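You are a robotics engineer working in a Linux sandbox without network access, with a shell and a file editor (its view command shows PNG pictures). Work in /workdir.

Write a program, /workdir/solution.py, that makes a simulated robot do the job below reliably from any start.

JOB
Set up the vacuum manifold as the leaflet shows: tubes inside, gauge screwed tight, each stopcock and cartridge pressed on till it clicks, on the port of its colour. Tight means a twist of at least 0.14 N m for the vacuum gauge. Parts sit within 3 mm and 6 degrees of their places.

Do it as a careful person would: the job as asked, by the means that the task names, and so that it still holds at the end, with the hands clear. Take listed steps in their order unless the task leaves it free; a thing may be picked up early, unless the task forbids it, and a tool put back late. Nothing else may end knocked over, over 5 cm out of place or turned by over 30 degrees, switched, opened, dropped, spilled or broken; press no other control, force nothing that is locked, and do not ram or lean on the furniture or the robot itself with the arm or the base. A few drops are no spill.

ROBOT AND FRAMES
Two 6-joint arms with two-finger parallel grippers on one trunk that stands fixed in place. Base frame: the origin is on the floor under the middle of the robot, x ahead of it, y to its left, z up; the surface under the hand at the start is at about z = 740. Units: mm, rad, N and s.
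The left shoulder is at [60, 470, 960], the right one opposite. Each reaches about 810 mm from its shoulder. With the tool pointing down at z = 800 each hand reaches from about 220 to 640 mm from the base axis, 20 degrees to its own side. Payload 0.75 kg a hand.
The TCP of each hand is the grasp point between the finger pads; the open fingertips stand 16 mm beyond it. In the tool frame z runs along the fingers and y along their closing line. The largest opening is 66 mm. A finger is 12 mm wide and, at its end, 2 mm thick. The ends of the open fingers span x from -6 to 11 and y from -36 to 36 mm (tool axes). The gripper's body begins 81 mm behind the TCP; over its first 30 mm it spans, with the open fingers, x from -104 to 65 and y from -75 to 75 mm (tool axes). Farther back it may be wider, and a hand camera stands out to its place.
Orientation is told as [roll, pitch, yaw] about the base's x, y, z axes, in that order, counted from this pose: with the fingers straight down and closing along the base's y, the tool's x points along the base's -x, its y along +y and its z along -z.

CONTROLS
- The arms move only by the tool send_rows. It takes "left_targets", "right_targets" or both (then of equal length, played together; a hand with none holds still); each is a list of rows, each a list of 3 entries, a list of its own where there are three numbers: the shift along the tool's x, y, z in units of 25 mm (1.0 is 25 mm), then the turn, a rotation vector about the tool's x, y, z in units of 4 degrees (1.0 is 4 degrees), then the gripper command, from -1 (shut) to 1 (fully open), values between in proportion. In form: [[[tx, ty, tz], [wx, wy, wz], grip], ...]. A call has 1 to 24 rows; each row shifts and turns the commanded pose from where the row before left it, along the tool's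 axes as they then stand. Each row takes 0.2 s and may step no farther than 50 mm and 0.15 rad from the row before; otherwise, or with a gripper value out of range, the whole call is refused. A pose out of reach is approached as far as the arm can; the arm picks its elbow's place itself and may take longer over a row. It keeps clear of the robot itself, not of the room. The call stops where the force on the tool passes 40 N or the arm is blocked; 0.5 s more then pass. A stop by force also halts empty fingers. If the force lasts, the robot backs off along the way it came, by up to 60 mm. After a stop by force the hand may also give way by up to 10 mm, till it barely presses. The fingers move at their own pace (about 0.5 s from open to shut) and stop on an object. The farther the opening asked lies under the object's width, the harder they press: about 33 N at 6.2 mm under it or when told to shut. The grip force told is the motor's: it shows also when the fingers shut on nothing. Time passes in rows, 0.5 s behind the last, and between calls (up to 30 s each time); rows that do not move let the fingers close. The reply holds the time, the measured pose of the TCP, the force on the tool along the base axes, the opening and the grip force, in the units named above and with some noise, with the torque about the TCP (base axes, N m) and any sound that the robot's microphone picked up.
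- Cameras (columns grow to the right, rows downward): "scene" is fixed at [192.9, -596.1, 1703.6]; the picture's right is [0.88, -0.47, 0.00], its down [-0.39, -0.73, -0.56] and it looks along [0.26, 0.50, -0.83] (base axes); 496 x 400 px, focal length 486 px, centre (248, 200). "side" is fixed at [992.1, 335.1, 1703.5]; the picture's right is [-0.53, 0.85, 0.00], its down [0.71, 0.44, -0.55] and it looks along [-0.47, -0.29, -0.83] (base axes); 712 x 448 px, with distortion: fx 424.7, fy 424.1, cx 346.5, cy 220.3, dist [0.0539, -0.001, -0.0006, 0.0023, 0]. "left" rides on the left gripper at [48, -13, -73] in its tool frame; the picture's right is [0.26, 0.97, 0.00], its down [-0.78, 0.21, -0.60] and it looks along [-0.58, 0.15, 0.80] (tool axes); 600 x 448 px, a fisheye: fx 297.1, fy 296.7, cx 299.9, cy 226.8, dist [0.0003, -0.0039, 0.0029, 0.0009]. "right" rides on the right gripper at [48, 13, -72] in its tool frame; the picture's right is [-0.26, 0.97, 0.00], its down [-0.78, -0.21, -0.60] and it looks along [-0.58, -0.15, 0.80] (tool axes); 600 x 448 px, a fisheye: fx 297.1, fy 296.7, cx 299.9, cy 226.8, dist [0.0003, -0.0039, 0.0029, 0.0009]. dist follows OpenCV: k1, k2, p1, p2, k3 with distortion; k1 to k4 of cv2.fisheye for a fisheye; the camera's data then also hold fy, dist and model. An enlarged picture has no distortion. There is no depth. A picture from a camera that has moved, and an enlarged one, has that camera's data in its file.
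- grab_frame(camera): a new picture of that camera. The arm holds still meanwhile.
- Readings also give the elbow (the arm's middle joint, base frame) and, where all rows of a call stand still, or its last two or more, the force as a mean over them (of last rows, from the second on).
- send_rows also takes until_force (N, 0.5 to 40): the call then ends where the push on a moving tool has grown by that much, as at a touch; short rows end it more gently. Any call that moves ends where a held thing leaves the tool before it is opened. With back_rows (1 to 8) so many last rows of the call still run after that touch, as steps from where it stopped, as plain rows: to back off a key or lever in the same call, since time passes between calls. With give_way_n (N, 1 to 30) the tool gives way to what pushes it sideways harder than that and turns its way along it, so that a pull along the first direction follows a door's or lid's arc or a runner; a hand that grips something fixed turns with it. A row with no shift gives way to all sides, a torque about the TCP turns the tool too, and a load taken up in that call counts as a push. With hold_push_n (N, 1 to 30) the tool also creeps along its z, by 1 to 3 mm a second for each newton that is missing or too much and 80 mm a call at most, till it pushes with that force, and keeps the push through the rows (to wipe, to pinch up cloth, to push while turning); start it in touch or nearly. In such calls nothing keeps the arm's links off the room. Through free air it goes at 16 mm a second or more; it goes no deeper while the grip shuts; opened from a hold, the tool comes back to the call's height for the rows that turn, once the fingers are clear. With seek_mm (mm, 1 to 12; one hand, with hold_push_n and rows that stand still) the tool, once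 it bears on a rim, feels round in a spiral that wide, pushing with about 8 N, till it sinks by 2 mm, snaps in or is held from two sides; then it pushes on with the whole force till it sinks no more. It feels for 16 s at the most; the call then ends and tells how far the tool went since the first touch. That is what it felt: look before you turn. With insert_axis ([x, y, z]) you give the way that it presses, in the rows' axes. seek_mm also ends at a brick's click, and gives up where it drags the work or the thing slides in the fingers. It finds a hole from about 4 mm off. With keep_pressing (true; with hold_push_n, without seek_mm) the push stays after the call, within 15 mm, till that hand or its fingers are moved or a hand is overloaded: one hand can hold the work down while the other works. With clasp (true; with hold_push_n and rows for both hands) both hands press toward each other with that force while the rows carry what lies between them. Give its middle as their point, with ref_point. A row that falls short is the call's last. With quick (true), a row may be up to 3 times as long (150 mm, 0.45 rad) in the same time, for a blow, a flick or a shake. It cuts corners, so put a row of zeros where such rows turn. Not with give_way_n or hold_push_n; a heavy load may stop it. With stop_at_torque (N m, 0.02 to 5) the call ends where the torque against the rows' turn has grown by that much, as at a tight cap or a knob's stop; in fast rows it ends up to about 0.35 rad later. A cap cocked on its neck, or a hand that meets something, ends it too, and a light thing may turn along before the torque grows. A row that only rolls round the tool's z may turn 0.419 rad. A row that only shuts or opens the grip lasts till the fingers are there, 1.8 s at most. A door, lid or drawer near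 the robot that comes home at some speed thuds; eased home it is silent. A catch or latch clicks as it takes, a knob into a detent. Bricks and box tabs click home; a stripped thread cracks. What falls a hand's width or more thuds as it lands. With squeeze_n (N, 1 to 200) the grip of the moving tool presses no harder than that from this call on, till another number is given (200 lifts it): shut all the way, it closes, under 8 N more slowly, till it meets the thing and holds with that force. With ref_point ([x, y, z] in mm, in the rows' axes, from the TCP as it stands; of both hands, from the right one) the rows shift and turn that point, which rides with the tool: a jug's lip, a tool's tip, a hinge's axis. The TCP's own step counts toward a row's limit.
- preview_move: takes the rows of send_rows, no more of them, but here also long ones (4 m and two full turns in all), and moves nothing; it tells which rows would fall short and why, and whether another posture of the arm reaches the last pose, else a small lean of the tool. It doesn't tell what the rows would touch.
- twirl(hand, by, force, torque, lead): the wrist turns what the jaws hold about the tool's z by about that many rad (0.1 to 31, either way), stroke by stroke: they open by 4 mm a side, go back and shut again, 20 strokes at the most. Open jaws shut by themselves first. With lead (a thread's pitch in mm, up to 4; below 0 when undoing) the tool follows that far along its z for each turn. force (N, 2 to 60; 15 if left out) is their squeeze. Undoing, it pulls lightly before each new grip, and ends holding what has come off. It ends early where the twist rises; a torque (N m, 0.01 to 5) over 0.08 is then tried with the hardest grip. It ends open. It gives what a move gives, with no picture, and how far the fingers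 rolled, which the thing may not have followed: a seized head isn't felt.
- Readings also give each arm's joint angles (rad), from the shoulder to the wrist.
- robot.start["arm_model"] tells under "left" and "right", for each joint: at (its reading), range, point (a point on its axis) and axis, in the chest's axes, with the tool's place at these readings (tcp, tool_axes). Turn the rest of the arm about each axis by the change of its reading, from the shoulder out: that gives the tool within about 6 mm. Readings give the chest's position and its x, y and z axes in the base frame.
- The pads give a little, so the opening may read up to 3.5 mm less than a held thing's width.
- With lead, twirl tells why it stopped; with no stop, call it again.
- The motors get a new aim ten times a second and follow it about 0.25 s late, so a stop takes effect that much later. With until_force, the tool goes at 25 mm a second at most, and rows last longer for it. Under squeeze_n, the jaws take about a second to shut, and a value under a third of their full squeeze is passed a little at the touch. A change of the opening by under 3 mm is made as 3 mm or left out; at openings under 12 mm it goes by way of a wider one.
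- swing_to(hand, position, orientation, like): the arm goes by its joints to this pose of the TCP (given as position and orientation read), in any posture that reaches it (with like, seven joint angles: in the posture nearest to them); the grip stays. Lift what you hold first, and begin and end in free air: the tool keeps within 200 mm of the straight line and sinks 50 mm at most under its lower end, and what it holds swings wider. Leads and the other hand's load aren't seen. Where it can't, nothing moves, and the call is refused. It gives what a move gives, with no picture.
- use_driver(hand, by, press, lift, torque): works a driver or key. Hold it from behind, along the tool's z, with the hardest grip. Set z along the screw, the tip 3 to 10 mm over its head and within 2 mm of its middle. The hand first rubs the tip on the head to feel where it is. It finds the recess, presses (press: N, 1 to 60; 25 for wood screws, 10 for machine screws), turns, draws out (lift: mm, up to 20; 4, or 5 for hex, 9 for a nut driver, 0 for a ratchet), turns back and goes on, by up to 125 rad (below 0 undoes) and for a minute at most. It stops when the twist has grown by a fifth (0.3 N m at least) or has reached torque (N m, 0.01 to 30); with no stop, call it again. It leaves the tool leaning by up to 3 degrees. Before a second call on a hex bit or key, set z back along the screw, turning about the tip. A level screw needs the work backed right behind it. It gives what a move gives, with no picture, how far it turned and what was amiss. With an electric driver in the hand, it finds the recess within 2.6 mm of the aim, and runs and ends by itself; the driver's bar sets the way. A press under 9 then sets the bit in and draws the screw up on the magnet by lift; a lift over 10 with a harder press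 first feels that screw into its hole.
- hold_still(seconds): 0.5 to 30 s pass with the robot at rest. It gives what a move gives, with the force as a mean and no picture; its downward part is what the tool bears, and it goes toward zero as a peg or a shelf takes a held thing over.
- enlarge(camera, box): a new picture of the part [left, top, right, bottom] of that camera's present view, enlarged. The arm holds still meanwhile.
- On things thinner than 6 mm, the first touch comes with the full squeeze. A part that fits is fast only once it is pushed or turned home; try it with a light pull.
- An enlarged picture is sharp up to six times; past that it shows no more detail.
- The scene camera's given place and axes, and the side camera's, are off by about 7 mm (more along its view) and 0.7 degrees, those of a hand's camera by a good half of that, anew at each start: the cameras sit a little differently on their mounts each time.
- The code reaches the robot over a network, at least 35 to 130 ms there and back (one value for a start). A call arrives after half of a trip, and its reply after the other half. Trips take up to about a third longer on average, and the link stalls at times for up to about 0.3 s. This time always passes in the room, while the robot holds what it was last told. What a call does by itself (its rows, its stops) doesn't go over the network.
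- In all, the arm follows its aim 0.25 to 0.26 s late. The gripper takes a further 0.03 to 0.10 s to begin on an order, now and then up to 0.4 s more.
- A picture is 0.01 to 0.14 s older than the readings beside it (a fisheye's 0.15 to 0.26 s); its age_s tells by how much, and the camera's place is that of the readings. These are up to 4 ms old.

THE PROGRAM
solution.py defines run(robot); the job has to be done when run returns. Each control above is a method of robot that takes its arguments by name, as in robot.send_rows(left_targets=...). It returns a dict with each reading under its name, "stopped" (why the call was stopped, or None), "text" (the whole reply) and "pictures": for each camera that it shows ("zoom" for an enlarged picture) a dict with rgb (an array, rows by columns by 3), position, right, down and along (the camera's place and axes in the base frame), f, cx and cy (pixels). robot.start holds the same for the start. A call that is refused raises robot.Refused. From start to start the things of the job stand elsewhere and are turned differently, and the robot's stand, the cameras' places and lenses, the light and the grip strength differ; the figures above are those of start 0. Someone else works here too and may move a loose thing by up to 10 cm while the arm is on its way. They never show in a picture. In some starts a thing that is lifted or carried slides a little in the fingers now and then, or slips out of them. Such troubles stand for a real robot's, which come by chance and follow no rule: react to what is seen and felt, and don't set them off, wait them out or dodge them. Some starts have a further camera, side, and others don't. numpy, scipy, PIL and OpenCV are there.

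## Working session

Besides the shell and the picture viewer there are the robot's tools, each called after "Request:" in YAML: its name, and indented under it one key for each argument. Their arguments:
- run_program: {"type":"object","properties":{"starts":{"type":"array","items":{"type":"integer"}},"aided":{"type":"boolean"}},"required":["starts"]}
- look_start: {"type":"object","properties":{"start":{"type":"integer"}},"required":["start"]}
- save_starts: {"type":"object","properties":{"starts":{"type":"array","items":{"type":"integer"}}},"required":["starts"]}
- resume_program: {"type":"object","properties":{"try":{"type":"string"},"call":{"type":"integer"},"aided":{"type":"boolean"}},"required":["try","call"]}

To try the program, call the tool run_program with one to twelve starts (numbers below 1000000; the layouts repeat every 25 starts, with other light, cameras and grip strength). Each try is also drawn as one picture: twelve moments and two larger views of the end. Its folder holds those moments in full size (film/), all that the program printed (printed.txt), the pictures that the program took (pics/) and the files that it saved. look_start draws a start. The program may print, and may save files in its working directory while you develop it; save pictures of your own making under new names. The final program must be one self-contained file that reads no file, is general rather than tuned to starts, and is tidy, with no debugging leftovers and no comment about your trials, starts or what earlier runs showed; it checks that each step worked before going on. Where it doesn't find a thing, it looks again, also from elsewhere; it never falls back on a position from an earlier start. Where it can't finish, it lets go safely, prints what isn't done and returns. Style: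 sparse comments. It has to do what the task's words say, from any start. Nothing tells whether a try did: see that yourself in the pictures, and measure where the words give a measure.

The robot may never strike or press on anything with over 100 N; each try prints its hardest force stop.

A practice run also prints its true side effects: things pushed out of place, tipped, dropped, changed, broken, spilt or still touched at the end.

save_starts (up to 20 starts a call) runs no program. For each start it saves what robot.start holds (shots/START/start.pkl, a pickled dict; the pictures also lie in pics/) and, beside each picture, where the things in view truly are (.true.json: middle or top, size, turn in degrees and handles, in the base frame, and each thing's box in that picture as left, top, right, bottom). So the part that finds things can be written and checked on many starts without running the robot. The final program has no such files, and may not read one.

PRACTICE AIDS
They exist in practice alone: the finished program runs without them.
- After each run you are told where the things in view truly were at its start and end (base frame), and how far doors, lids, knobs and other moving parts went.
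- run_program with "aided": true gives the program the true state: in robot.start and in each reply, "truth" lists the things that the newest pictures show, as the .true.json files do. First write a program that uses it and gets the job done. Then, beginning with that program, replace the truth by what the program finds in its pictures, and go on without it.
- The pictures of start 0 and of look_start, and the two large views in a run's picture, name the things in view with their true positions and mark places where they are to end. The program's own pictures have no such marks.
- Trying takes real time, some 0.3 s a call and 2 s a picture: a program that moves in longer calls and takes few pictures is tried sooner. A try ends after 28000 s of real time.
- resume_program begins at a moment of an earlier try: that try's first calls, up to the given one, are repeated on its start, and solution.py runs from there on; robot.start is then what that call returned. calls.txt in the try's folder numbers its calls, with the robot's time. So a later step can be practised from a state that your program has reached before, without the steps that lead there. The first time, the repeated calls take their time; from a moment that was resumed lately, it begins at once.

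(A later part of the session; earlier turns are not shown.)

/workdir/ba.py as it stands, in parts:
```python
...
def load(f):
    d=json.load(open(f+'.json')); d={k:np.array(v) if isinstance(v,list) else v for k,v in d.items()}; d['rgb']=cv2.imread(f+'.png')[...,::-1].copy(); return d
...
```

```bash
cd /workdir && cat models.py && cat solution.py && cat t.py && cat ba.py | head -60 && cat mont.py
```

```text
from vis import *
LID=dict(L=130,W=58,zt=22,y=-13,zb=37,bl=116,bw=14.5,by=-13,zp=47,rp=8.3,x0=-100,pitch=35,xg=100,rg=10,zg=47,rf=4.7,ri=6.5,zu=10)
def lid(p):
    s=Shape(); g=lambda k:p[k]
    s.rect(-g('L'),g('L'),-g('W'),g('W'),g('zt'),m=4,tag='plate'); s.box(-g('L'),g('L'),-g('W'),g('W'),g('zu'),g('zt'))
    s.rect(-g('bl'),g('bl'),g('by')-g('bw'),g('by')+g('bw'),g('zb'),(30,4),m=3,tag='bar'); s.box(-g('bl'),g('bl'),g('by')-g('bw'),g('by')+g('bw'),g('zt'),g('zb'))
    for i in range(5):
        x=g('x0')+i*g('pitch')
        s.ring(x,g('y'),g('zp'),g('rp'),tag='pt'); s.ring(x,g('y'),g('zb'),g('rp'),tag='pb'); s.cyl(x,g('y'),g('zb'),g('zp'),g('rp'),3,tag='ps'); s.ring(x,g('y'),g('zp'),g('rf'),16,tag='pf')
    s.ring(g('xg'),g('y'),g('zg'),g('rg'),tag='gt'); s.ring(g('xg'),g('y'),g('zb'),g('rg'),tag='gb'); s.cyl(g('xg'),g('y'),g('zb'),g('zg'),g('rg'),3);s.ring(g('xg'),g('y'),g('zg'),g('ri'),16,tag='gi')
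    return s
CAR=dict(L=119,W=47,t=3,x0=-100,pitch=35,y=-13,rh=8.7,zt=55,xa=-117,xb=57,w=16,px=-5,py=15,rk=8,zk=92,zk0=72,rs=5,zk1=89,rk1=6)
def carrier(p):
    s=Shape(); g=lambda k:p[k]
    s.rect(-g('L'),g('L'),-g('W'),g('W'),g('t'),m=9,tag='base'); s.box(-g('L'),g('L'),-g('W'),g('W'),0,g('t'))
    b=(g('xa'),g('xb'),g('y')-g('w'),g('y')+g('w'))
    s.rect(*b,g('zt'),(30,6),tag='top'); s.box(*b,g('t'),g('zt')); s.posts(*b,g('t'),g('zt'),5,tag='posts')
    for i in range(5): s.ring(g('x0')+i*g('pitch'),g('y'),g('zt'),g('rh'),tag='hole')
    s.cyl(g('px'),g('py'),g('zk0'),g('zk1'),g('rk'),6,tag='knob'); s.cyl(g('px'),g('py'),g('t'),g('zk0')-4,g('rs'),10,tag='stem')
    s.ring(g('px'),g('py'),g('zk'),g('rk1'),tag='cap')
    return s
TANK=dict(L=130,W=58,l=122,w=50,z=105,zb=103,z0=2,fx=112,fy=40,fs=8,zf=1)
def tank(p):
    s=Shape(); g=lambda k:p[k]
    s.rect(-g('L'),g('L'),-g('W'),g('W'),g('z'),tag='out'); s.rect(-g('l'),g('l'),-g('w'),g('w'),g('z'),tag='in')
    s.posts(-g('L'),g('L'),-g('W'),g('W'),g('z0'),g('zb'),8,tag='post')
    for a in (-1,1):
        for b in (-1,1):
            s.rect(a*g('fx')-g('fs'),a*g('fx')+g('fs'),b*g('fy')-g('fs'),b*g('fy')+g('fs'),g('zf'),(3,3),tag='foot')
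    return s
SR=dict(xa=-100,xb=170,w=20,h=16,r=7,zt=42,rf=4.5,xg=135,rg=21,zg=50,zg0=28,rd=19,zd=51,pitch=40)
def srack(p):
    s=Shape(); g=lambda k:p[k]
    b=(g('xa'),g('xb'),-g('w'),g('w'))
    s.rect(*b,g('h'),(30,6),tag='top'); s.rect(*b,0,(30,6),tag='bot'); s.box(*b,0,g('h'))
    for i in range(5):
        x=(i-2)*g('pitch')
        s.ring(x,0,g('zt'),g('r'),tag='st'); s.cyl(x,0,g('h'),g('zt'),g('r'),5,tag='ss'); s.ring(x,0,g('h'),g('r'),tag='sb')
    s.ring(g('xg'),0,g('zd'),g('rd'),36,tag='dial'); s.cyl(g('xg'),0,g('zg0'),g('zg'),g('rg'),5,tag='gs'); s.ring(g('xg'),0,g('zg0'),g('rg'),36,tag='gb')
    return s
CR=dict(L=102,w=20,h=30,rf=10.5,zt=80,zu=78,ri=6.5,r=7.5,z0=42,z1=64,pitch=40)
def crack(p):
    s=Shape(); g=lambda k:p[k]
    b=(-g('L'),g('L'),-g('w'),g('w'))
    s.rect(*b,g('h'),(30,6),tag='top'); s.rect(*b,0,(30,6),tag='bot'); s.box(*b,0,g('h')); s.posts(*b,0,g('h'))
    for i in range(5):
        x=(i-2)*g('pitch')
        s.ring(x,0,g('zt'),g('rf'),tag='ft'); s.ring(x,0,g('zu'),g('rf'),tag='fu'); s.ring(x,0,g('zt'),g('ri'),tag='fi'); s.cyl(x,0,g('zu'),g('zt'),g('rf'),0)
        s.cyl(x,0,g('z0'),g('z1'),g('r'),6,tag='bs'); s.ring(x,0,g('z0'),g('r'),tag='b0'); s.ring(x,0,g('z1'),g('r'),tag='b1'); s.cyl(x,0,g('h'),g('zu'),g('r'),0)
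    return s
TR=dict(L=102,w=20,h=35,r=8,zt=90,z0=64,z1=80,rh=8.8,pitch=40)
def track(p):
    s=Shape(); g=lambda k:p[k]
    b=(-g('L'),g('L'),-g('w'),g('w'))
    s.rect(*b,g('h'),(30,6),tag='top'); s.rect(*b,0,(30,6),tag='bot'); s.box(*b,0,g('h')); s.posts(*b,0,g('h'))
    for i in range(5):
        x=(i-2)*g('pitch')
        s.ring(x,0,g('zt'),g('r'),tag='tt'); s.cyl(x,0,g('h'),g('zt'),g('r'),10,tag='ts'); s.ring(x,0,g('z0'),g('r'),tag='b0'); s.ring(x,0,g('z1'),g('r'),tag='b1')
    return s
def place(x,y,yaw,z=740): return pose(rot([0,0,np.radians(yaw)]),[x,y,z])
LID.update(L=130,W=58,zt=21,y=-15,zb=36,bl=117.3,bw=14.7,by=-15.2,rp=8.4,rg=9.9,rf=4.6,ri=6.6,zu=17)
CAR.update(L=119,W=47,t=4,y=-15,rh=8.7,zt=51,px=0,py=18,rk=9,rs=6,rk1=6.5,zk0=70,zk1=89.5)
TANK.update(l=121.4,w=49.1,fx=110,fy=40,fs=10,zf=1.5)
SR.update(xa=-103,xb=167,w=22,h=16,xg=137,rg=20,zg0=30,rd=18,zd=50.4,zg=48.5)
CR.update(L=105,w=22,h=27.6,ri=6.7,r=7.85,z0=44,z1=65)
TR.update(L=105,w=22,h=32.5,z0=66.9,z1=83.2)
import numpy as np, sys, pickle
sys.path.insert(0,'/workdir')
from kin import *
def run(robot):
    log=[]; rng=np.random.default_rng(int(robot.start['left_position'][0]*10))
    H=('left','right'); K={h:Kin(robot.start,h) for h in H}; C={}; Q={}
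    def go(Qs,tag,n=1):
        out={}
        for h in Qs:
            out[h]=[]
            for q in Qs[h]:
                T=K[h].fk(q); out[h]+=rows(C[h],T,1,n=n); C[h]=T; Q[h]=q
            out[h]+=[[[0,0,0],[0,0,0],1]]*3
        r=robot.send_rows(**{h+'_targets':out[h] for h in out})
        log.append((tag,dict(Q),r))
        if r['stopped']: print(r['stopped'])
    for k in range(7):
        for h,sg in (('left',-1),('right',1)):
            b=rng.uniform(0,35); tilt=rng.uniform(0,30); d=rng.uniform(380,520)+200*np.sin(np.radians(tilt))*.7
            T=tool(sg*(b+rng.uniform(-20,50)),tilt,[60+min(d,520)*np.cos(np.radians(b)),-sg*(470-min(d,520)*np.sin(np.radians(b))),rng.uniform(900,950)])
            if h=='right' and k%2: T=tool(rng.uniform(60,110),tilt,[60+d*np.cos(1.0),-470+d*np.sin(1.0),rng.uniform(930,970)])
            q=K[h].ik(T,np.array(robot.start[h+'_joint angles'])[J])
            r=robot.swing_to(hand=h,position=list(T[:3,3]),orientation=list(to_rpy(T)),like=list(np.insert(q,2,0)))
            C[h]=T; Q[h]=q
        base=dict(Q); go({h:[base[h]] for h in H},'base')
        for j in range(6):
            sg=rng.choice([-1,1],6) if j%2==0 else -sg
            go({h:[base[h]-sg*np.array([.02,.04,.035,.025,.025,.025]),base[h]+sg*np.array([.012,.025,.02,.015,.015,.015])] for h in H},('dir',sg),n=3)
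        amp=np.array([.008,.032,.02,.012,.012,.012])
        go({h:[base[h]+amp*(-1)**i*(1-i/10) for i in range(11)] for h in H},'dither',n=1)
        r=robot.hold_still(seconds=2); log.append(('hold',dict(Q),r))
    s=dict(robot.start); s.pop('pictures')
    pickle.dump((s,log),open('log.pkl','wb'))
import pickle,sys
from kin import *
np.set_printoptions(precision=1,suppress=True,linewidth=200)
for run in ('008_start1','008_start2'):
  s,log=pickle.load(open(f'runs/{run}/log.pkl','rb'))
  for h in ('left','right'):
    K=Kin(s,h); E=[];TA=[];SG=[];G=[];tags=[]
    for tag,Q,r in log:
        q=np.array(r[h+'_joint angles'])[J]
        T=read(r,h); F,Jm=K.fk(q,True); w=T[:3,3]-T[:3,2]*199.7
        qm=q; e=Q[h]-qm
        f=np.array(r.get(h+'_mean force')); m=np.array(r[h+'_wrist_torque'])
        Jw=Jm[:3]+np.cross(Jm[3:].T,w-F[:3,3]).T
        tau=-(Jw.T@f/1000+Jm[3:].T@m)
        E.append(e*1000);TA.append(tau);tags.append(tag)
        G.append(np.c_[Jw[2],Jm[2]-Jw[2]]/500)
        if run=='008_start1' and h=='right' and len(E)<28: print(tag,'e',e*1000,'tau',tau*10,f, Q[h].round(2) if tag=='base' else '')
    E=np.array(E);TA=np.array(TA);G=np.array(G); d=np.array([isinstance(t,tuple) for t in tags]); SG=np.array([t[1] for t in tags if isinstance(t,tuple)])
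    print(run,h)
    for i in range(6):
        A=np.c_[SG[:,i],G[d,i],np.ones(d.sum())]; x=np.linalg.lstsq(A,E[d,i],rcond=1e-3)[0]
        B=np.c_[TA[:,i],G[:,i],np.ones(len(E))]; y=np.linalg.lstsq(B,E[:,i],rcond=1e-3)[0]
        di=np.array([t=='dither' for t in tags])
        print('  ',i,'fric,grav',x,'res',np.std(A@x-E[d,i]).round(1),' 1000/kp',y,'res',np.std(B@y-E[:,i]).round(1),'dither',(E[di,i]-np.c_[G[di,i],np.ones(di.sum())]@x[1:]))
import pickle, json
from models import *
from mont import mont
np.set_printoptions(precision=2,suppress=True,linewidth=200)
def load(f):
    d=json.load(open(f+'.json')); d={k:np.array(v) if isinstance(v,list) else v for k,v in d.items()}; d['rgb']=cv2.imread(f+'.png')[...,::-1].copy(); return d
def darkmask(v):
    m=(v.rgb.max(-1)<42).astype(np.uint8); m=cv2.morphologyEx(m,cv2.MORPH_OPEN,np.ones((7,7)))
    n,l=cv2.connectedComponents(m); keep=set(l[-1])|set(l[200:,0])|set(l[200:,-1]); keep.discard(0)
    v.mask=cv2.dilate(np.isin(l,list(keep)).astype(np.uint8),np.ones((13,13)))>0
def bundle(fn,p,fixed,views,Xs,Ls=(14,14,10,10,8,8,6,6,4,4,3,3,3,2,2)):
    p=dict(p); keys=[k for k in p if k not in fixed]; nk=len(keys); Xs=[X.copy() for X in Xs]
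    for L in Ls:
        S=fn(p); Sd=[fn({**p,k:p[k]+1e-3}) for k in keys]
        N=nk+6*len(views); H=np.eye(N)*1e-3; b=np.zeros(N); H[:nk,:nk]+=np.eye(nk)*0.5; st={}
        for j,(v,X) in enumerate(zip(views,Xs)):
            P,uv,n,ok,tag=visible(v,S,X); eye=inv(X)[:3,3]
            P,uv,n=P[ok],uv[ok],n[ok]; r,g=measure(v,uv,n,L)
            Jm=np.zeros((len(P),N))
            for i,s in enumerate(Sd): Jm[:,i]=((v.project(apply(X,s.edges(eye)[0][ok]))-uv)*n).sum(1)/1e-3
            for i,e in enumerate(np.eye(6)): Jm[:,nk+6*j+i]=((v.project(apply(X@twist(e*1e-4),P))-uv)*n).sum(1)/1e-4
            c=max(L/2.5,0.6); w=(g>0)/(1+(r/c)**2)**2
            H+=Jm.T@(w[:,None]*Jm); b+=Jm.T@(w*r)
            for t,rr,gg in zip(tag[ok],r,g): st.setdefault(t,[]).append((rr,gg))
        d=np.linalg.solve(H,b)
        for i,k in enumerate(keys): p[k]+=d[i]
        Xs=[X@twist(d[nk+6*j:nk+6*j+6]) for j,X in enumerate(Xs)]
    sd=np.sqrt(np.diag(np.linalg.inv(H)))*0.4
    print(', '.join(f'{k}={p[k]:.2f}'+(f'({sd[keys.index(k)]:.2f})' if k in keys else '') for k in p))
    print('   '+' '.join(f'{t}:{np.mean([(g>0)&(abs(r)<1) for r,g in a]):.2f}' for t,a in st.items()))
    return p,Xs
import sys, cv2, numpy as np
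def mont(files, out, cols=3, size=None, rot=False, labels=True):
    ims=[cv2.imread(f) if isinstance(f,str) else f for f in files]
    if rot: ims=[cv2.rotate(i,cv2.ROTATE_180) for i in ims]
    if size: ims=[cv2.resize(i,(size,int(size*i.shape[0]/i.shape[1])),interpolation=cv2.INTER_AREA if size<i.shape[1] else cv2.INTER_CUBIC) for i in ims]
    h=max(i.shape[0] for i in ims); w=max(i.shape[1] for i in ims)
    rows=(len(ims)+cols-1)//cols
    M=np.zeros((rows*h,cols*w,3),np.uint8)
    for k,i in enumerate(ims):
        y,x=k//cols*h,k%cols*w
        M[y:y+i.shape[0],x:x+i.shape[1]]=i
        if labels and isinstance(files[k],str):
            cv2.putText(M,'/'.join(files[k].split('/')[-3::2])[:-4],(x+3,y+14),cv2.FONT_HERSHEY_SIMPLEX,0.45,(0,255,255),1)
    cv2.imwrite(out,M)
if __name__=='__main__':
    import argparse
    p=argparse.ArgumentParser(); p.add_argument('files',nargs='+'); p.add_argument('-o',default='tmp/m.png'); p.add_argument('-c',type=int,default=3); p.add_argument('-s',type=int); p.add_argument('-r',action='store_true')
    a=p.parse_args(); mont(a.files,a.o,a.c,a.s,a.r)
```

View /workdir/start0/pics/000_scene.png

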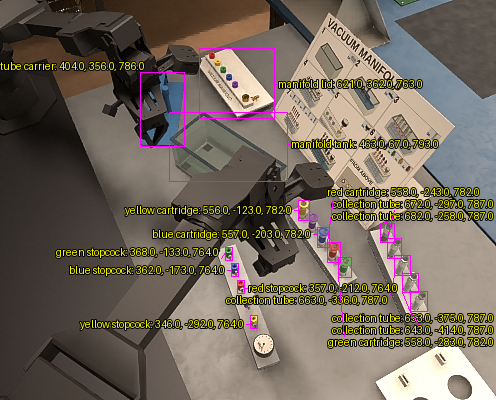

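```bash
cd /workdir && ls runs runs/006_start0 runs/006_start0/pics runs/007_start0/pics tmp; cat shots/0/pics/000_scene.true.json | head -50; ls shots/0/pics
```

```text
runs:
002_start0
003_start0
004_start0
005_start0
005_start1
006_start0
007_start0
008_start1
008_start2

runs/006_start0:
calls.txt
film
film.png
log.pkl
pics
printed.txt
solution.py

runs/006_start0/pics:
000_left.json
000_left.png
000_right.json
000_right.png
000_scene.json
000_scene.png
000_side.json
000_side.png
003_left.json
003_left.png
004_zoom.json
004_zoom.png
008_left.json
008_left.png
009_zoom.json
009_zoom.png
012_left.json
012_left.png
013_zoom.json
013_zoom.png
017_left.json
017_left.png
018_zoom.json
018_zoom.png
022_left.json
022_left.png
023_zoom.json
023_zoom.png
026_left.json
026_left.png
027_zoom.json
027_zoom.png
031_left.json
031_left.png
032_zoom.json
032_zoom.png
036_left.json
036_left.png
037_zoom.json
037_zoom.png
040_left.json
040_left.png
041_zoom.json
041_zoom.png
045_left.json
045_left.png
046_zoom.json
046_zoom.png
050_left.json
050_left.png
051_zoom.json
051_zoom.png
057_right.json
057_right.png
058_zoom.json
058_zoom.png
062_right.json
062_right.png
063_zoom.json
063_zoom.png
066_right.json
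066_right.png
067_zoom.json
067_zoom.png
068_zoom.json
068_zoom.png
072_right.json
072_right.png
073_zoom.json
073_zoom.png
074_zoom.json
074_zoom.png
077_right.json
077_right.png
078_zoom.json
078_zoom.png
079_zoom.json
079_zoom.png
083_right.json
083_right.png
084_zoom.json
084_zoom.png
087_right.json
087_right.png
088_zoom.json
088_zoom.png
090_zoom.json
090_zoom.png
093_right.json
093_right.png
094_zoom.json
094_zoom.png
095_zoom.json
095_zoom.png
099_right.json
099_right.png
100_zoom.json
100_zoom.png
101_zoom.json
101_zoom.png
104_right.json
104_right.png
105_zoom.json
105_zoom.png
106_zoom.json
106_zoom.png

runs/007_start0/pics:
000_left.json
000_left.png
000_right.json
000_right.png
000_scene.json
000_scene.png
000_side.json
000_side.png
005_zoom.json
005_zoom.png
006_zoom.json
006_zoom.png
008_zoom.json
008_zoom.png
009_zoom.json
009_zoom.png
011_zoom.json
011_zoom.png
012_zoom.json
012_zoom.png
014_zoom.json
014_zoom.png
015_zoom.json
015_zoom.png
024_zoom.json
024_zoom.png
026_zoom.json
026_zoom.png
030_zoom.json
030_zoom.png
032_zoom.json
032_zoom.png
036_zoom.json
036_zoom.png
038_zoom.json
038_zoom.png
047_zoom.json
047_zoom.png
054_zoom.json
054_zoom.png
056_zoom.json
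056_zoom.png

tmp:
a.png
b.png
ba0.png
ba1.png
ba2.png
ba3.png
ba4.png
ba5.png
c.png
init.pkl
obs.pkl
{"time_s": 0.0, "things": [{"name": "manifold tank", "centre": [463.0, 67.0, 793.0], "size": [260.0, 116.0, 105.0], "yaw": -68.0, "tilt": 0, "foot_top_z": [740.0, 845.0], "box": [169, 112, 287, 181]}, {"name": "tube carrier", "centre": [404.0, 356.0, 786.0], "size": [238.0, 94.0, 92.0], "yaw": -118.0, "tilt": 0, "foot_top_z": [740.0, 832.0], "box": [140, 72, 184, 146]}, {"name": "manifold lid", "centre": [621.0, 362.0, 763.0], "size": [260.0, 116.0, 47.0], "yaw": -88.0, "tilt": 0, "foot_top_z": [740.0, 787.0], "box": [199, 48, 274, 118]}, {"name": "collection tube", "centre": [682.0, -258.0, 787.0], "size": [16.0, 16.0, 85.0], "yaw": -104.0, "tilt": 0, "foot_top_z": [745.0, 830.0], "box": [380, 223, 394, 242]}, {"name": "collection tube", "centre": [672.0, -297.0, 787.0], "size": [16.0, 16.0, 85.0], "yaw": -104.0, "tilt": 0, "foot_top_z": [745.0, 830.0], "box": [387, 238, 401, 258]}, {"name": "collection tube", "centre": [663.0, -336.0, 787.0], "size": [16.0, 16.0, 85.0], "yaw": -104.0, "tilt": 0, "foot_top_z": [745.0, 830.0], "box": [394, 255, 410, 275]}, {"name": "collection tube", "centre": [653.0, -375.0, 787.0], "size": [16.0, 16.0, 85.0], "yaw": -104.0, "tilt": 0, "foot_top_z": [745.0, 830.0], "box": [402, 273, 418, 292]}, {"name": "collection tube", "centre": [643.0, -414.0, 787.0], "size": [16.0, 16.0, 85.0], "yaw": -104.0, "tilt": 0, "foot_top_z": [745.0, 830.0], "box": [410, 291, 427, 311]}, {"name": "red stopcock", "centre": [357.0, -212.0, 764.0], "size": [21.0, 14.0, 35.0], "yaw": -98.0, "tilt": 0, "foot_top_z": [747.0, 782.0], "box": [237, 280, 244, 293]}, {"name": "red cartridge", "centre": [558.0, -243.0, 782.0], "size": [21.0, 21.0, 75.0], "yaw": -89.0,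 "tilt": 0, "foot_top_z": [745.0, 820.0], "box": [327, 242, 340, 262]}, {"name": "yellow stopcock", "centre": [346.0, -292.0, 764.0], "size": [21.0, 14.0, 35.0], "yaw": -98.0, "tilt": 0, "foot_top_z": [747.0, 782.0], "box": [250, 315, 257, 328]}, {"name": "yellow cartridge", "centre": [556.0, -123.0, 782.0], "size": [21.0, 21.0, 75.0], "yaw": -89.0, "tilt": 0, "foot_top_z": [745.0, 820.0], "box": [298, 200, 309, 220]}, {"name": "green stopcock", "centre": [368.0, -133.0, 764.0], "size": [21.0, 14.0, 35.0], "yaw": -98.0, "tilt": 0, "foot_top_z": [747.0, 782.0], "box": [225, 247, 232, 260]}, {"name": "green cartridge", "centre": [558.0, -283.0, 782.0], "size": [21.0, 21.0, 75.0], "yaw": -89.0, "tilt": 0, "foot_top_z": [745.0, 820.0], "box": [338, 257, 351, 277]}, {"name": "blue stopcock", "centre": [362.0, -173.0, 764.0], "size": [21.0, 14.0, 35.0], "yaw": -98.0, "tilt": 0, "foot_top_z": [747.0, 782.0], "box": [231, 263, 238, 276]}, {"name": "blue cartridge", "centre": [557.0, -203.0, 782.0], "size": [21.0, 21.0, 75.0], "yaw": -89.0, "tilt": 0, "foot_top_z": [745.0, 820.0], "box": [317, 227, 329, 247]}]}000_left.json
000_left.png
000_left.true.json
000_right.json
000_right.png
000_right.true.json
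000_scene.json
000_scene.png
000_scene.true.json
000_side.json
000_side.png
000_side.true.json
```

```bash
cd /workdir && cd runs/006_start0/pics && python3 ../../../mont.py 004_zoom.png 013_zoom.png 023_zoom.png 027_zoom.png 037_zoom.png 046_zoom.png -o ../../../tmp/a.png -c 3 -s 500 && python3 ../../../mont.py 058_zoom.png 067_zoom.png 068_zoom.png 074_zoom.png 079_zoom.png 084_zoom.png 090_zoom.png 095_zoom.png 101_zoom.png -o ../../../tmp/b.png -c 3 -s 500
```

```text
(no output)
```

View /workdir/tmp/a.png

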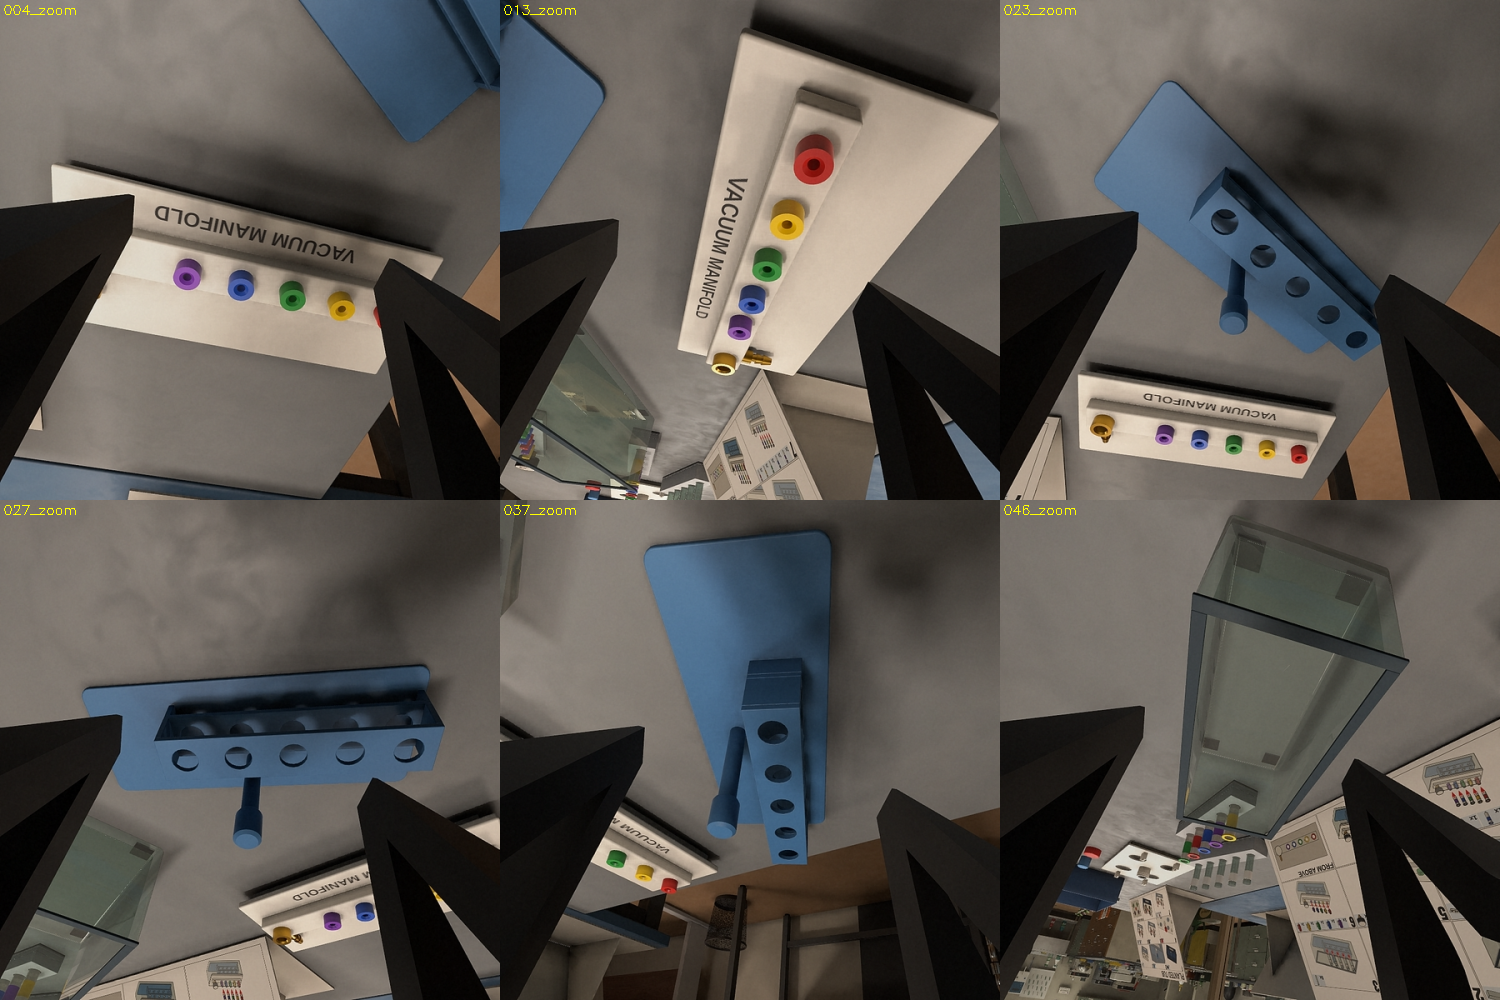

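View /workdir/tmp/b.png

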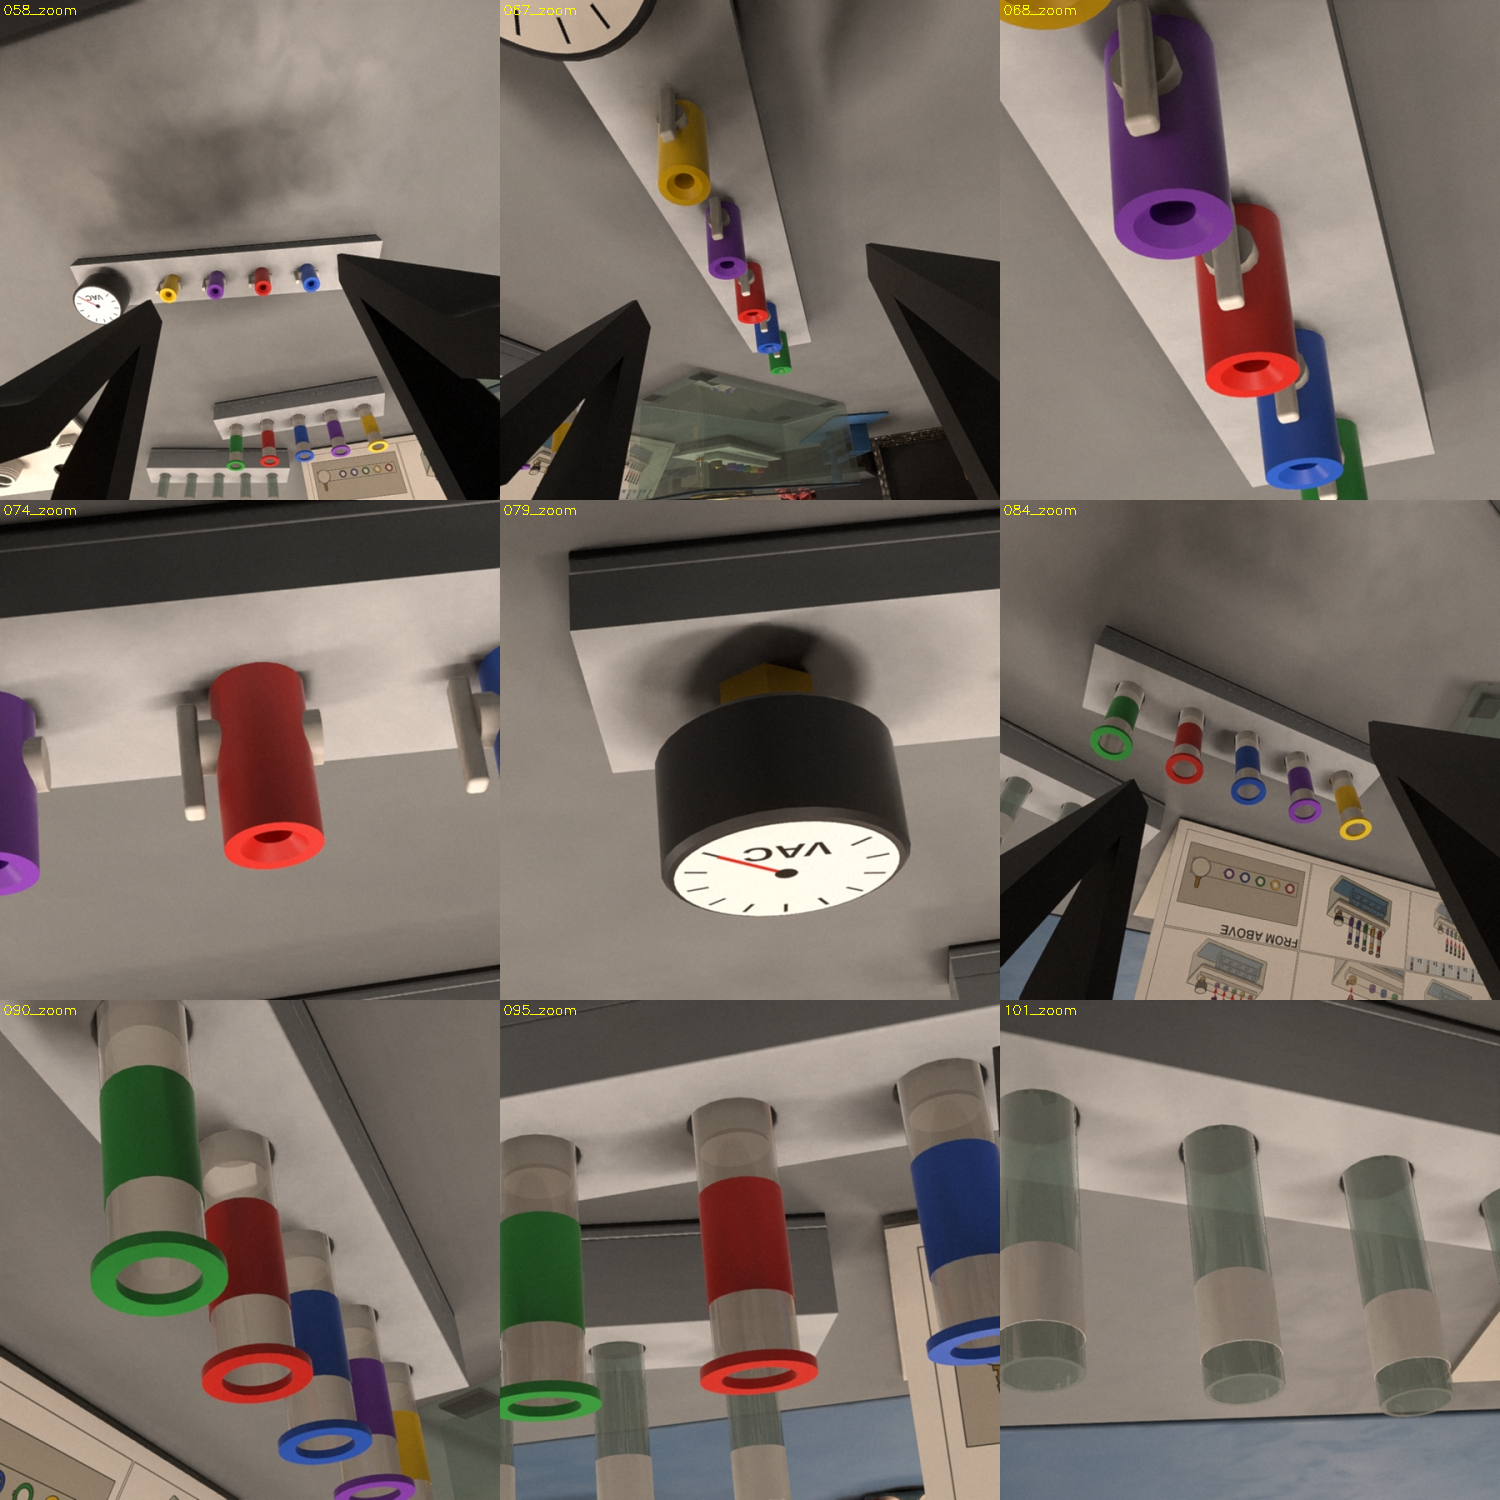

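```bash
cd /workdir && sed -i "s/'dither',n=1)/'dither',n=2)/; s/for i in range(11)\] for h/for i in range(0,10)] for h/; s/(-1)\*\*i\*(1-i\/10)/(-1)**i*(1-i\/9)/" solution.py && grep -n dither solution.py && sed -i "s/008_start/009_start/g" t.py
```

```text
30:        go({h:[base[h]+amp*(-1)**i*(1-i/9) for i in range(0,10)] for h in H},'dither',n=2)
```

Request:
run_program:
  starts: [1,2]

```text
start 1: the program ran to its end; ended at 188 s after 77 calls; force stops 0; side effects: none; picture: runs/009_start1/film.png
truly, at the start (base frame, mm): manifold tank middle [452.0, 61.0, 793.0], turned -76.0 degrees; tube carrier middle [382.0, 381.0, 786.0], turned -72.0 degrees; manifold lid middle [626.0, 384.0, 763.0], turned -88.0 degrees; collection tube middle [651.0, -254.0, 787.0], turned -80.0 degrees; collection tube middle [658.0, -294.0, 787.0], turned -80.0 degrees; collection tube middle [664.0, -333.0, 787.0], turned -80.0 degrees; collection tube middle [671.0, -372.0, 787.0], turned -80.0 degrees; collection tube middle [678.0, -412.0, 787.0], turned -80.0 degrees; red stopcock middle [339.0, -247.0, 764.0], turned -73.0 degrees; red cartridge middle [578.0, -275.0, 782.0], turned -86.0 degrees; yellow stopcock middle [363.0, -323.0, 764.0], turned -73.0 degrees; yellow cartridge middle [569.0, -155.0, 782.0], turned -86.0 degrees; green stopcock middle [315.0, -171.0, 764.0], turned -73.0 degrees; green cartridge middle [581.0, -315.0, 782.0], turned -86.0 degrees; blue stopcock middle [327.0, -209.0, 764.0], turned -73.0 degrees; blue cartridge middle [575.0, -235.0, 782.0], turned -86.0 degrees
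truly, at the end (base frame, mm): manifold tank middle [452.0, 61.0, 793.0], turned -76.0 degrees; tube carrier middle [382.0, 381.0, 786.0], turned -72.0 degrees; manifold lid middle [626.0, 384.0, 763.0], turned -88.0 degrees; collection tube middle [651.0, -254.0, 787.0], turned -80.0 degrees; collection tube middle [658.0, -294.0, 787.0], turned -80.0 degrees; collection tube middle [664.0, -333.0, 787.0], turned -80.0 degrees; collection tube middle [671.0, -372.0, 787.0], turned -80.0 degrees; collection tube middle [678.0, -412.0, 787.0], turned -80.0 degrees; red stopcock middle [339.0, -247.0, 764.0], turned -73.0 degrees; red cartridge middle [578.0, -275.0, 782.0], turned -86.0 degrees; yellow stopcock middle [363.0, -323.0, 764.0], turned -73.0 degrees; yellow cartridge middle [569.0, -155.0, 782.0], turned -86.0 degrees; green stopcock middle [315.0, -171.0, 764.0], turned -73.0 degrees; green cartridge middle [581.0, -315.0, 782.0], turned -86.0 degrees; blue stopcock middle [327.0, -209.0, 764.0], turned -73.0 degrees; blue cartridge middle [575.0, -235.0, 782.0], turned -86.0 degrees

start 2: the program ran to its end; ended at 186 s after 77 calls; force stops 0; side effects: none; picture: runs/009_start2/film.png
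truly, at the start (base frame, mm): manifold tank middle [473.0, 26.0, 793.0], turned -81.0 degrees; tube carrier middle [389.0, 352.0, 786.0], turned -68.0 degrees; manifold lid middle [635.0, 360.0, 763.0], turned -90.0 degrees; collection tube middle [690.0, -227.0, 787.0], turned -101.0 degrees; collection tube middle [682.0, -266.0, 787.0], turned -101.0 degrees; collection tube middle [674.0, -306.0, 787.0], turned -101.0 degrees; collection tube middle [666.0, -345.0, 787.0], turned -101.0 degrees; collection tube middle [658.0, -384.0, 787.0], turned -101.0 degrees; red stopcock middle [396.0, -243.0, 764.0], turned -79.0 degrees; red cartridge middle [575.0, -374.0, 782.0], turned -85.0 degrees; yellow stopcock middle [411.0, -321.0, 764.0], turned -79.0 degrees; yellow cartridge middle [566.0, -255.0, 782.0], turned -85.0 degrees; green stopcock middle [381.0, -164.0, 764.0], turned -79.0 degrees; green cartridge middle [579.0, -414.0, 782.0], turned -85.0 degrees; blue stopcock middle [388.0, -204.0, 764.0], turned -79.0 degrees; blue cartridge middle [572.0, -334.0, 782.0], turned -85.0 degrees
truly, at the end (base frame, mm): manifold tank middle [473.0, 26.0, 793.0], turned -81.0 degrees; tube carrier middle [389.0, 352.0, 786.0], turned -68.0 degrees; manifold lid middle [635.0, 360.0, 763.0], turned -90.0 degrees; collection tube middle [690.0, -227.0, 787.0], turned -101.0 degrees; collection tube middle [682.0, -266.0, 787.0], turned -101.0 degrees; collection tube middle [674.0, -306.0, 787.0], turned -101.0 degrees; collection tube middle [666.0, -345.0, 787.0], turned -101.0 degrees; collection tube middle [658.0, -384.0, 787.0], turned -101.0 degrees; red stopcock middle [396.0, -243.0, 764.0], turned -79.0 degrees; red cartridge middle [575.0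, -374.0, 782.0], turned -85.0 degrees; yellow stopcock middle [411.0, -321.0, 764.0], turned -79.0 degrees; yellow cartridge middle [566.0, -255.0, 782.0], turned -85.0 degrees; green stopcock middle [381.0, -164.0, 764.0], turned -79.0 degrees; green cartridge middle [579.0, -414.0, 782.0], turned -85.0 degrees; blue stopcock middle [388.0, -204.0, 764.0], turned -79.0 degrees; blue cartridge middle [572.0, -334.0, 782.0], turned -85.0 degrees
```

```bash
cd /workdir && python3 t.py; python3 -c "
import pickle
s,log=pickle.load(open('runs/009_start1/log.pkl','rb'))
print(log[3][2]['text']); print(log[3][2].keys()); print(s['arm_model']['right'])
"
```

```text
009_start1 left
   0 fric,grav [3.1 0.  0.  0.1] res 1.5  1000/kp [8.6 0.  0.  0.3] res 1.8 dither [-0.6 -1.2 -0.6 -1.6  0.9 -1.4 -0.7]
   1 fric,grav [19.7 25.3  4.8  0.5] res 2.6  1000/kp [ 8.3 11.3  3.6 -6.1] res 2.3 dither [ 1.4  1.   0.7  1.7 -3.6  0.1  4.7]
   2 fric,grav [  6.9 -51.5  -5.4 -36.3] res 4.5  1000/kp [  4.6 -24.8 -10.9 -21.1] res 4.2 dither [-1.4 -2.5 -0.5  2.1  2.8  1.  -2.5]
   3 fric,grav [ 2.5 -0.2 51.7  0.2] res 2.1  1000/kp [17.6 -0.1 55.1 -0.5] res 2.7 dither [ 1.  -0.7 -7.1 -1.4  0.6 -0.6 -2.8]
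   4 fric,grav [ 4.6  0.  12.3  1.2] res 3.8  1000/kp [10.2  0.  21.6  1.9] res 3.7 dither [-1.7  1.4 -2.5  0.7 -1.1  0.7 -1.9]
   5 fric,grav [ 2.4 -0.   0.   0.4] res 3.2  1000/kp [31.9 -0.   0.   0. ] res 3.4 dither [-0.3 -2.5  5.   2.  -0.1  0.8 -4.3]
base e [ -0.4  -4.9 -12.4   1.6  -2.9  -0.5] tau [ -2.6  15.3 -15.6   1.   -3.    0.2] [-11.2  -2.4   0.4] [ 0.3  0.3  1.6  0.1  1.1 -0.5]
('dir', array([-1,  1, -1,  1,  1,  1])) e [ -4.4  -6.9 -11.4   4.6   3.1   1.5] tau [ -3.1  16.1 -15.5   1.2   3.3   0.8] [-12.6  -2.6  -1.1] 
('dir', array([ 1, -1,  1, -1, -1, -1])) e [  4.6 -40.9   2.6   0.6  -5.9  -0.5] tau [  3.1 -29.9  11.1  -1.1  -3.3  -1.1] [14.3  3.3 -1.5] 
('dir', array([ 1, -1,  1,  1,  1, -1])) e [  5.6 -38.9   0.6  -0.4   3.1   1.5] tau [  1.2 -29.   11.2   1.    1.8   0.4] [13.2  3.3 -2.8] 
('dir', array([-1,  1, -1, -1, -1,  1])) e [ -0.4  -6.9  -6.4  -0.4 -10.9   3.5] tau [ -1.9  15.8 -16.2  -0.9  -2.9  -0.2] [-11.7  -2.5   0.5] 
('dir', array([ 1,  1,  1,  1, -1,  1])) e [ 4.6 -4.9  0.6  1.6 -3.9  5.5] tau [ 2.4 15.4 13.4  0.7 -3.1  0.2] [ 2.3 -0.   5. ] 
('dir', array([-1, -1, -1, -1,  1, -1])) e [  1.6 -40.9 -11.4  -6.4   3.1  -1.5] tau [ -0.9 -28.5 -17.2  -0.7   2.9  -0.5] [-0.1  0.3 -7.3] 
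dither e [  0.6 -22.9  -7.4   3.6   1.1  -2.5] tau [ 2.1 -5.7 -3.6  0.6  1.1  0.4] [-0.1 -0.6 -1.6] 
hold e [  0.6 -22.9  -7.4   3.6   1.1  -2.5] tau [ 1.5 -5.9 -4.   0.2  1.1  0.5] [-0.2 -0.5 -1.7] 
base e [  0.7  -6.4 -11.9   1.4   2.5  -4.8] tau [  0.9  18.  -13.4  -0.5   3.    0.2] [ -9.6 -14.8  -3.9] [ 1.   0.6  1.1  0.1  1.4 -0.5]
('dir', array([-1, -1,  1, -1,  1, -1])) e [  0.7 -45.4   3.1  -1.6  -5.5   1.2] tau [  0.4 -28.2   1.3  -1.    3.3  -0.4] [ 6.5  9.5 -2. ] 
('dir', array([ 1,  1, -1,  1, -1,  1])) e [  2.7  -6.4 -15.9   4.4  -0.5   3.2] tau [  1.5  18.6 -13.4   0.6  -2.2   0.6] [ -8.8 -14.2  -2. ] 
('dir', array([ 1, -1,  1,  1, -1, -1])) e [  3.7 -47.4   4.1   0.4  -9.5  -2.8] tau [  3.2 -33.9   9.6   1.1  -3.1  -0.2] [12.3 17.6  1.9] 
('dir', array([-1,  1, -1, -1,  1,  1])) e [ -2.3  -2.4 -17.9  -3.6   5.5   4.2] tau [ -0.5  17.9 -13.6  -0.3   3.1   0.1] [-10.3 -14.9  -3.8] 
('dir', array([ 1,  1,  1,  1, -1,  1])) e [ 3.7 -9.4  4.1  2.4 -5.5  4.2] tau [ 2.  17.4 11.6  0.3 -3.   0. ] [1.4 1.4 4.7] 
('dir', array([-1, -1, -1, -1,  1, -1])) e [ -2.3 -43.4 -14.9  -3.6   3.5   1.2] tau [ -2.4 -29.6 -16.7  -0.4   3.2  -0.1] [-0.7 -0.1 -6.6] 
dither e [  0.7 -18.4  -1.9   1.4  -6.5  -1.8] tau [ -0.7   8.1 -13.4   0.1   2.7   0.2] [ -7.7 -11.3  -4.1] 
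hold e [  0.7 -18.4   0.1   1.4  -6.5  -1.8] tau [-1.2  7.3 -8.7  0.7  2.4  0.4] [-5.7 -8.1 -2.8] 
base e [ -0.7 -42.8  -0.7   3.   -3.9   0.5] tau [ -1.1 -29.5   4.4   1.1   0.1   0.1] [11.7 -0.1 -2.9] [-0.   0.4  1.5  0.3  1.1 -1.1]
('dir', array([-1,  1,  1,  1, -1,  1])) e [-0.7 -6.8  3.3  6.  -4.9  1.5] tau [-2.6 17.7 12.4  0.7 -2.2  0.3] [1.3 0.3 4.7] 
('dir', array([ 1, -1, -1, -1,  1, -1])) e [  2.3 -44.8 -12.7   2.    4.1  -4.5] tau [  2.1 -29.6 -17.4  -0.8   3.2  -0.4] [-0.2 -0.2 -7.1] 
('dir', array([-1,  1,  1,  1, -1,  1])) e [-0.7 -6.8  0.3  3.   1.1  4.5] tau [-4.4 15.7 13.   1.4 -3.   0.7] [2.4 0.5 4.8] 
('dir', array([ 1, -1, -1, -1,  1, -1])) e [  2.3 -41.8 -19.7   4.    6.1  -6.5] tau [  1.8 -30.3 -17.   -1.    3.   -0.6] [ 0.3 -0.1 -7.1] 
('dir', array([ 1,  1,  1, -1,  1, -1])) e [ 2.3 -6.8  8.3  2.  -0.9 -4.5] tau [ 1.9 16.9 12.2 -1.   2.9 -0.6] [ 0.4 -0.1  3.2] 
('dir', array([-1, -1, -1,  1, -1,  1])) e [ -2.7 -41.8 -13.7   4.   -0.9   4.5] tau [ -2.9 -29.3 -17.    1.1  -0.8   0.6] [ 0.7  0.5 -6. ] 
dither e [ -0.7 -24.8  -7.7   3.    0.1   1.5] tau [  1.7  -5.6 -14.5  -0.7   3.1  -0.1] [-6.4  0.1 -3.9] 
hold e [ -0.7 -24.8  -5.7   3.    0.1   1.5] tau [  1.5  -5.9 -13.4  -0.5   2.4  -0.1] [-5.6  0.  -3.5] 
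009_start1 right
   0 fric,grav [2.4 0.  0.  0.7] res 1.8  1000/kp [7.5 0.  0.  0.2] res 1.9 dither [-0.1  0.  -1.3 -1.6 -1.4 -2.8  0.7]
   1 fric,grav [18.1 31.2 -1.4  4.9] res 2.1  1000/kp [ 7.9 29.  -2.   7.5] res 2.1 dither [-1.   8.5 -1.1  1.4 -1.6  1.7 -1.6]
   2 fric,grav [ 7.2 -2.1 14.4 -6.4] res 3.2  1000/kp [  4.6 -31.4   7.  -21.2] res 3.9 dither [-1.6  3.7 -1.5 -0.2 -2.   5.1  2.9]
   3 fric,grav [ 2.   0.1 39.9 -0.7] res 1.9  1000/kp [15.8 -0.1 40.7 -0.5] res 2.2 dither [ 3.4  1.4 -0.2  1.1  3.4  0.6 -2.2]
   4 fric,grav [ 3.5  0.  -6.4 -1.3] res 2.9  1000/kp [ 8.1 -0.   1.8 -1.7] res 3.5 dither [ 2.2 -5.3  1.1  0.2 -3.3 -4.2 -5.7]
   5 fric,grav [ 3.1 -0.   0.   0.5] res 2.6  1000/kp [27.2 -0.   0.   0.2] res 3.5 dither [-3.  -2.3  1.  -2.8 -2.6  0.2  4.7]
009_start2 left
   0 fric,grav [ 3.5  0.   0.  -0.6] res 2.0  1000/kp [ 9.5  0.   0.  -0.3] res 2.3 dither [ 1.  -0.2  2.7  0.1  1.   0.8  3.1]
   1 fric,grav [18.1 32.3 -2.9  6.9] res 2.8  1000/kp [ 8.2 30.9  9.  11.4] res 3.0 dither [-0.5  3.7 -0.5  3.5 -5.7  0.4 -0.2]
   2 fric,grav [ 5.4 -4.6 13.3 -7.8] res 4.7  1000/kp [ 3.2  9.  10.1  0.8] res 4.5 dither [ 2.2  2.4  5.   1.2  0.4 -3.4  4.5]
   3 fric,grav [ 2.1  0.1 27.2  0.9] res 2.6  1000/kp [18.9  0.  23.7  0.8] res 2.6 dither [ 0.6  0.9 -1.1  0.9 -1.4 -1.9 -4.9]
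   4 fric,grav [ 4.3 -0.  -8.6 -1.8] res 4.6  1000/kp [10.9 -0.   0.7 -1.6] res 4.5 dither [-3.9 -1.8  1.7 -0.3 -0.9  0.5 -4.9]
   5 fric,grav [ 2.6 -0.   0.  -1.6] res 3.5  1000/kp [ 6.2  0.  -0.  -0.9] res 4.2 dither [-3.3  1.1  5.   3.   1.6  3.2  7.7]
009_start2 right
   0 fric,grav [2.4 0.  0.  0.1] res 2.4  1000/kp [ 7.9  0.   0.  -0.1] res 2.3 dither [ 0.4 -1.3  0.8  0.7  0.2 -0.  -3.6]
   1 fric,grav [17.6 15.7  3.6 -8.2] res 3.4  1000/kp [ 8.1 12.1  2.5 -6.4] res 3.0 dither [-0.2  3.8 -0.3  5.1 -1.1  1.6  2.8]
   2 fric,grav [ 5.6 -5.1 36.8 -5.3] res 4.6  1000/kp [ 3.6 45.6 32.7 23.3] res 4.3 dither [ 3.  -3.4  1.3 -4.1 -1.5  1.5 -9.3]
   3 fric,grav [ 3.  -0.1 19.3  0.1] res 3.2  1000/kp [23.9 -0.1 23.3  0.3] res 3.1 dither [-1.1  0.4  2.7 -0.3  4.1 -1.3  1.2]
   4 fric,grav [  3.2  -0.  -18.5  -2.8] res 3.9  1000/kp [ 7.9  0.  -2.6 -1.7] res 4.0 dither [-1.6  2.3 -2.  -0.2  1.1 -1.1  5.7]
   5 fric,grav [ 2.3  0.  -0.   0.9] res 4.3  1000/kp [ 4.3  0.  -0.   0.4] res 4.5 dither [ 1.  -1.4 -7.  -0.2 -8.1  0.4 -3.4]
time_s: 12.0
left_position: [537.1, 297.6, 932.4]
left_orientation: [-0.019, -0.119, -0.531]
left_contact_force: [17.9, -4.9, -0.2]
left_mean force: [16.84, -5.44, -0.78]
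left_wrist_torque: [0.08, 0.05, -0.02]
left_finger_gap: 66.0
left_grasp_force: 0.1
left_joint angles: [0.33, 0.485, 0.0, 1.311, 0.045, 1.234, -0.216]
left_elbow: [242.1, 408.1, 1198.1]
right_position: [485.0, -339.4, 900.1]
right_orientation: [0.03, -0.111, 0.735]
right_contact_force: [13.0, 2.9, -1.7]
right_mean force: [13.21, 3.26, -2.8]
right_wrist_torque: [-0.05, -0.2, 0.01]
right_finger_gap: 66.0
right_grasp_force: 0.1
right_joint angles: [0.264, 0.335, 0.0, 1.667, 0.089, 1.058, -0.513]
right_elbow: [210.0, -429.9, 1224.0]
left joints allow a turn about the tool's z of: [2.793, -3.142]
right joints allow a turn about the tool's z of: [3.491, -2.443]
chest position: [-0.0, 0.1, 959.7]
chest axes: [[1.0, 0.0, 0.0], [0.0, 1.0, 0.0], [0.0, 0.0, 1.0]]
dict_keys(['stopped', 'text', 'time_s', 'left_position', 'left_orientation', 'left_contact_force', 'left_mean force', 'left_wrist_torque', 'left_finger_gap', 'left_grasp_force', 'left_joint angles', 'left_elbow', 'right_position', 'right_orientation', 'right_contact_force', 'right_mean force', 'right_wrist_torque', 'right_finger_gap', 'right_grasp_force', 'right_joint angles', 'right_elbow', "left joints allow a turn about the tool's z of", "right joints allow a turn about the tool's z of", 'chest position', 'chest axes', 'pictures'])
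{'at': [0.26599, -0.15865, 0.0, 1.87501, 0.00157, 1.43257, 0.26564], 'range': [[-3.05433, 3.05433], [-1.81514, 1.22173], [0.0, 0.0], [0.03491, 3.10669], [-3.05433, 3.05433], [-1.8326, 2.19911], [-3.05433, 3.05433]], 'point': [[60.0, -470.0, -48.1], [60.0, -470.0, 0.0], [60.0, -470.0, 0.0], [71.0, -467.0, 305.6], [261.9, -415.0, 276.6], [357.4, -389.0, 262.1], [356.6, -389.0, 157.4]], 'axis': [[0.0, 0.0, 1.0], [-0.2629, 0.9648, 0.0], [0.0, 0.0, 0.0], [-0.2629, 0.9648, 0.0], [0.9546, 0.2601, -0.145], [-0.2627, 0.9649, 0.0015], [-0.0075, -0.0005, -1.0]], 'slides': [False, False, False, False, False, False, False], 'tcp': [356.0, -389.1, 62.4], 'tool_axes': [[-1.0, 0.0006, 0.0067], [0.0006, 1.0, -0.0005], [-0.0067, -0.0005, -1.0]]}
```

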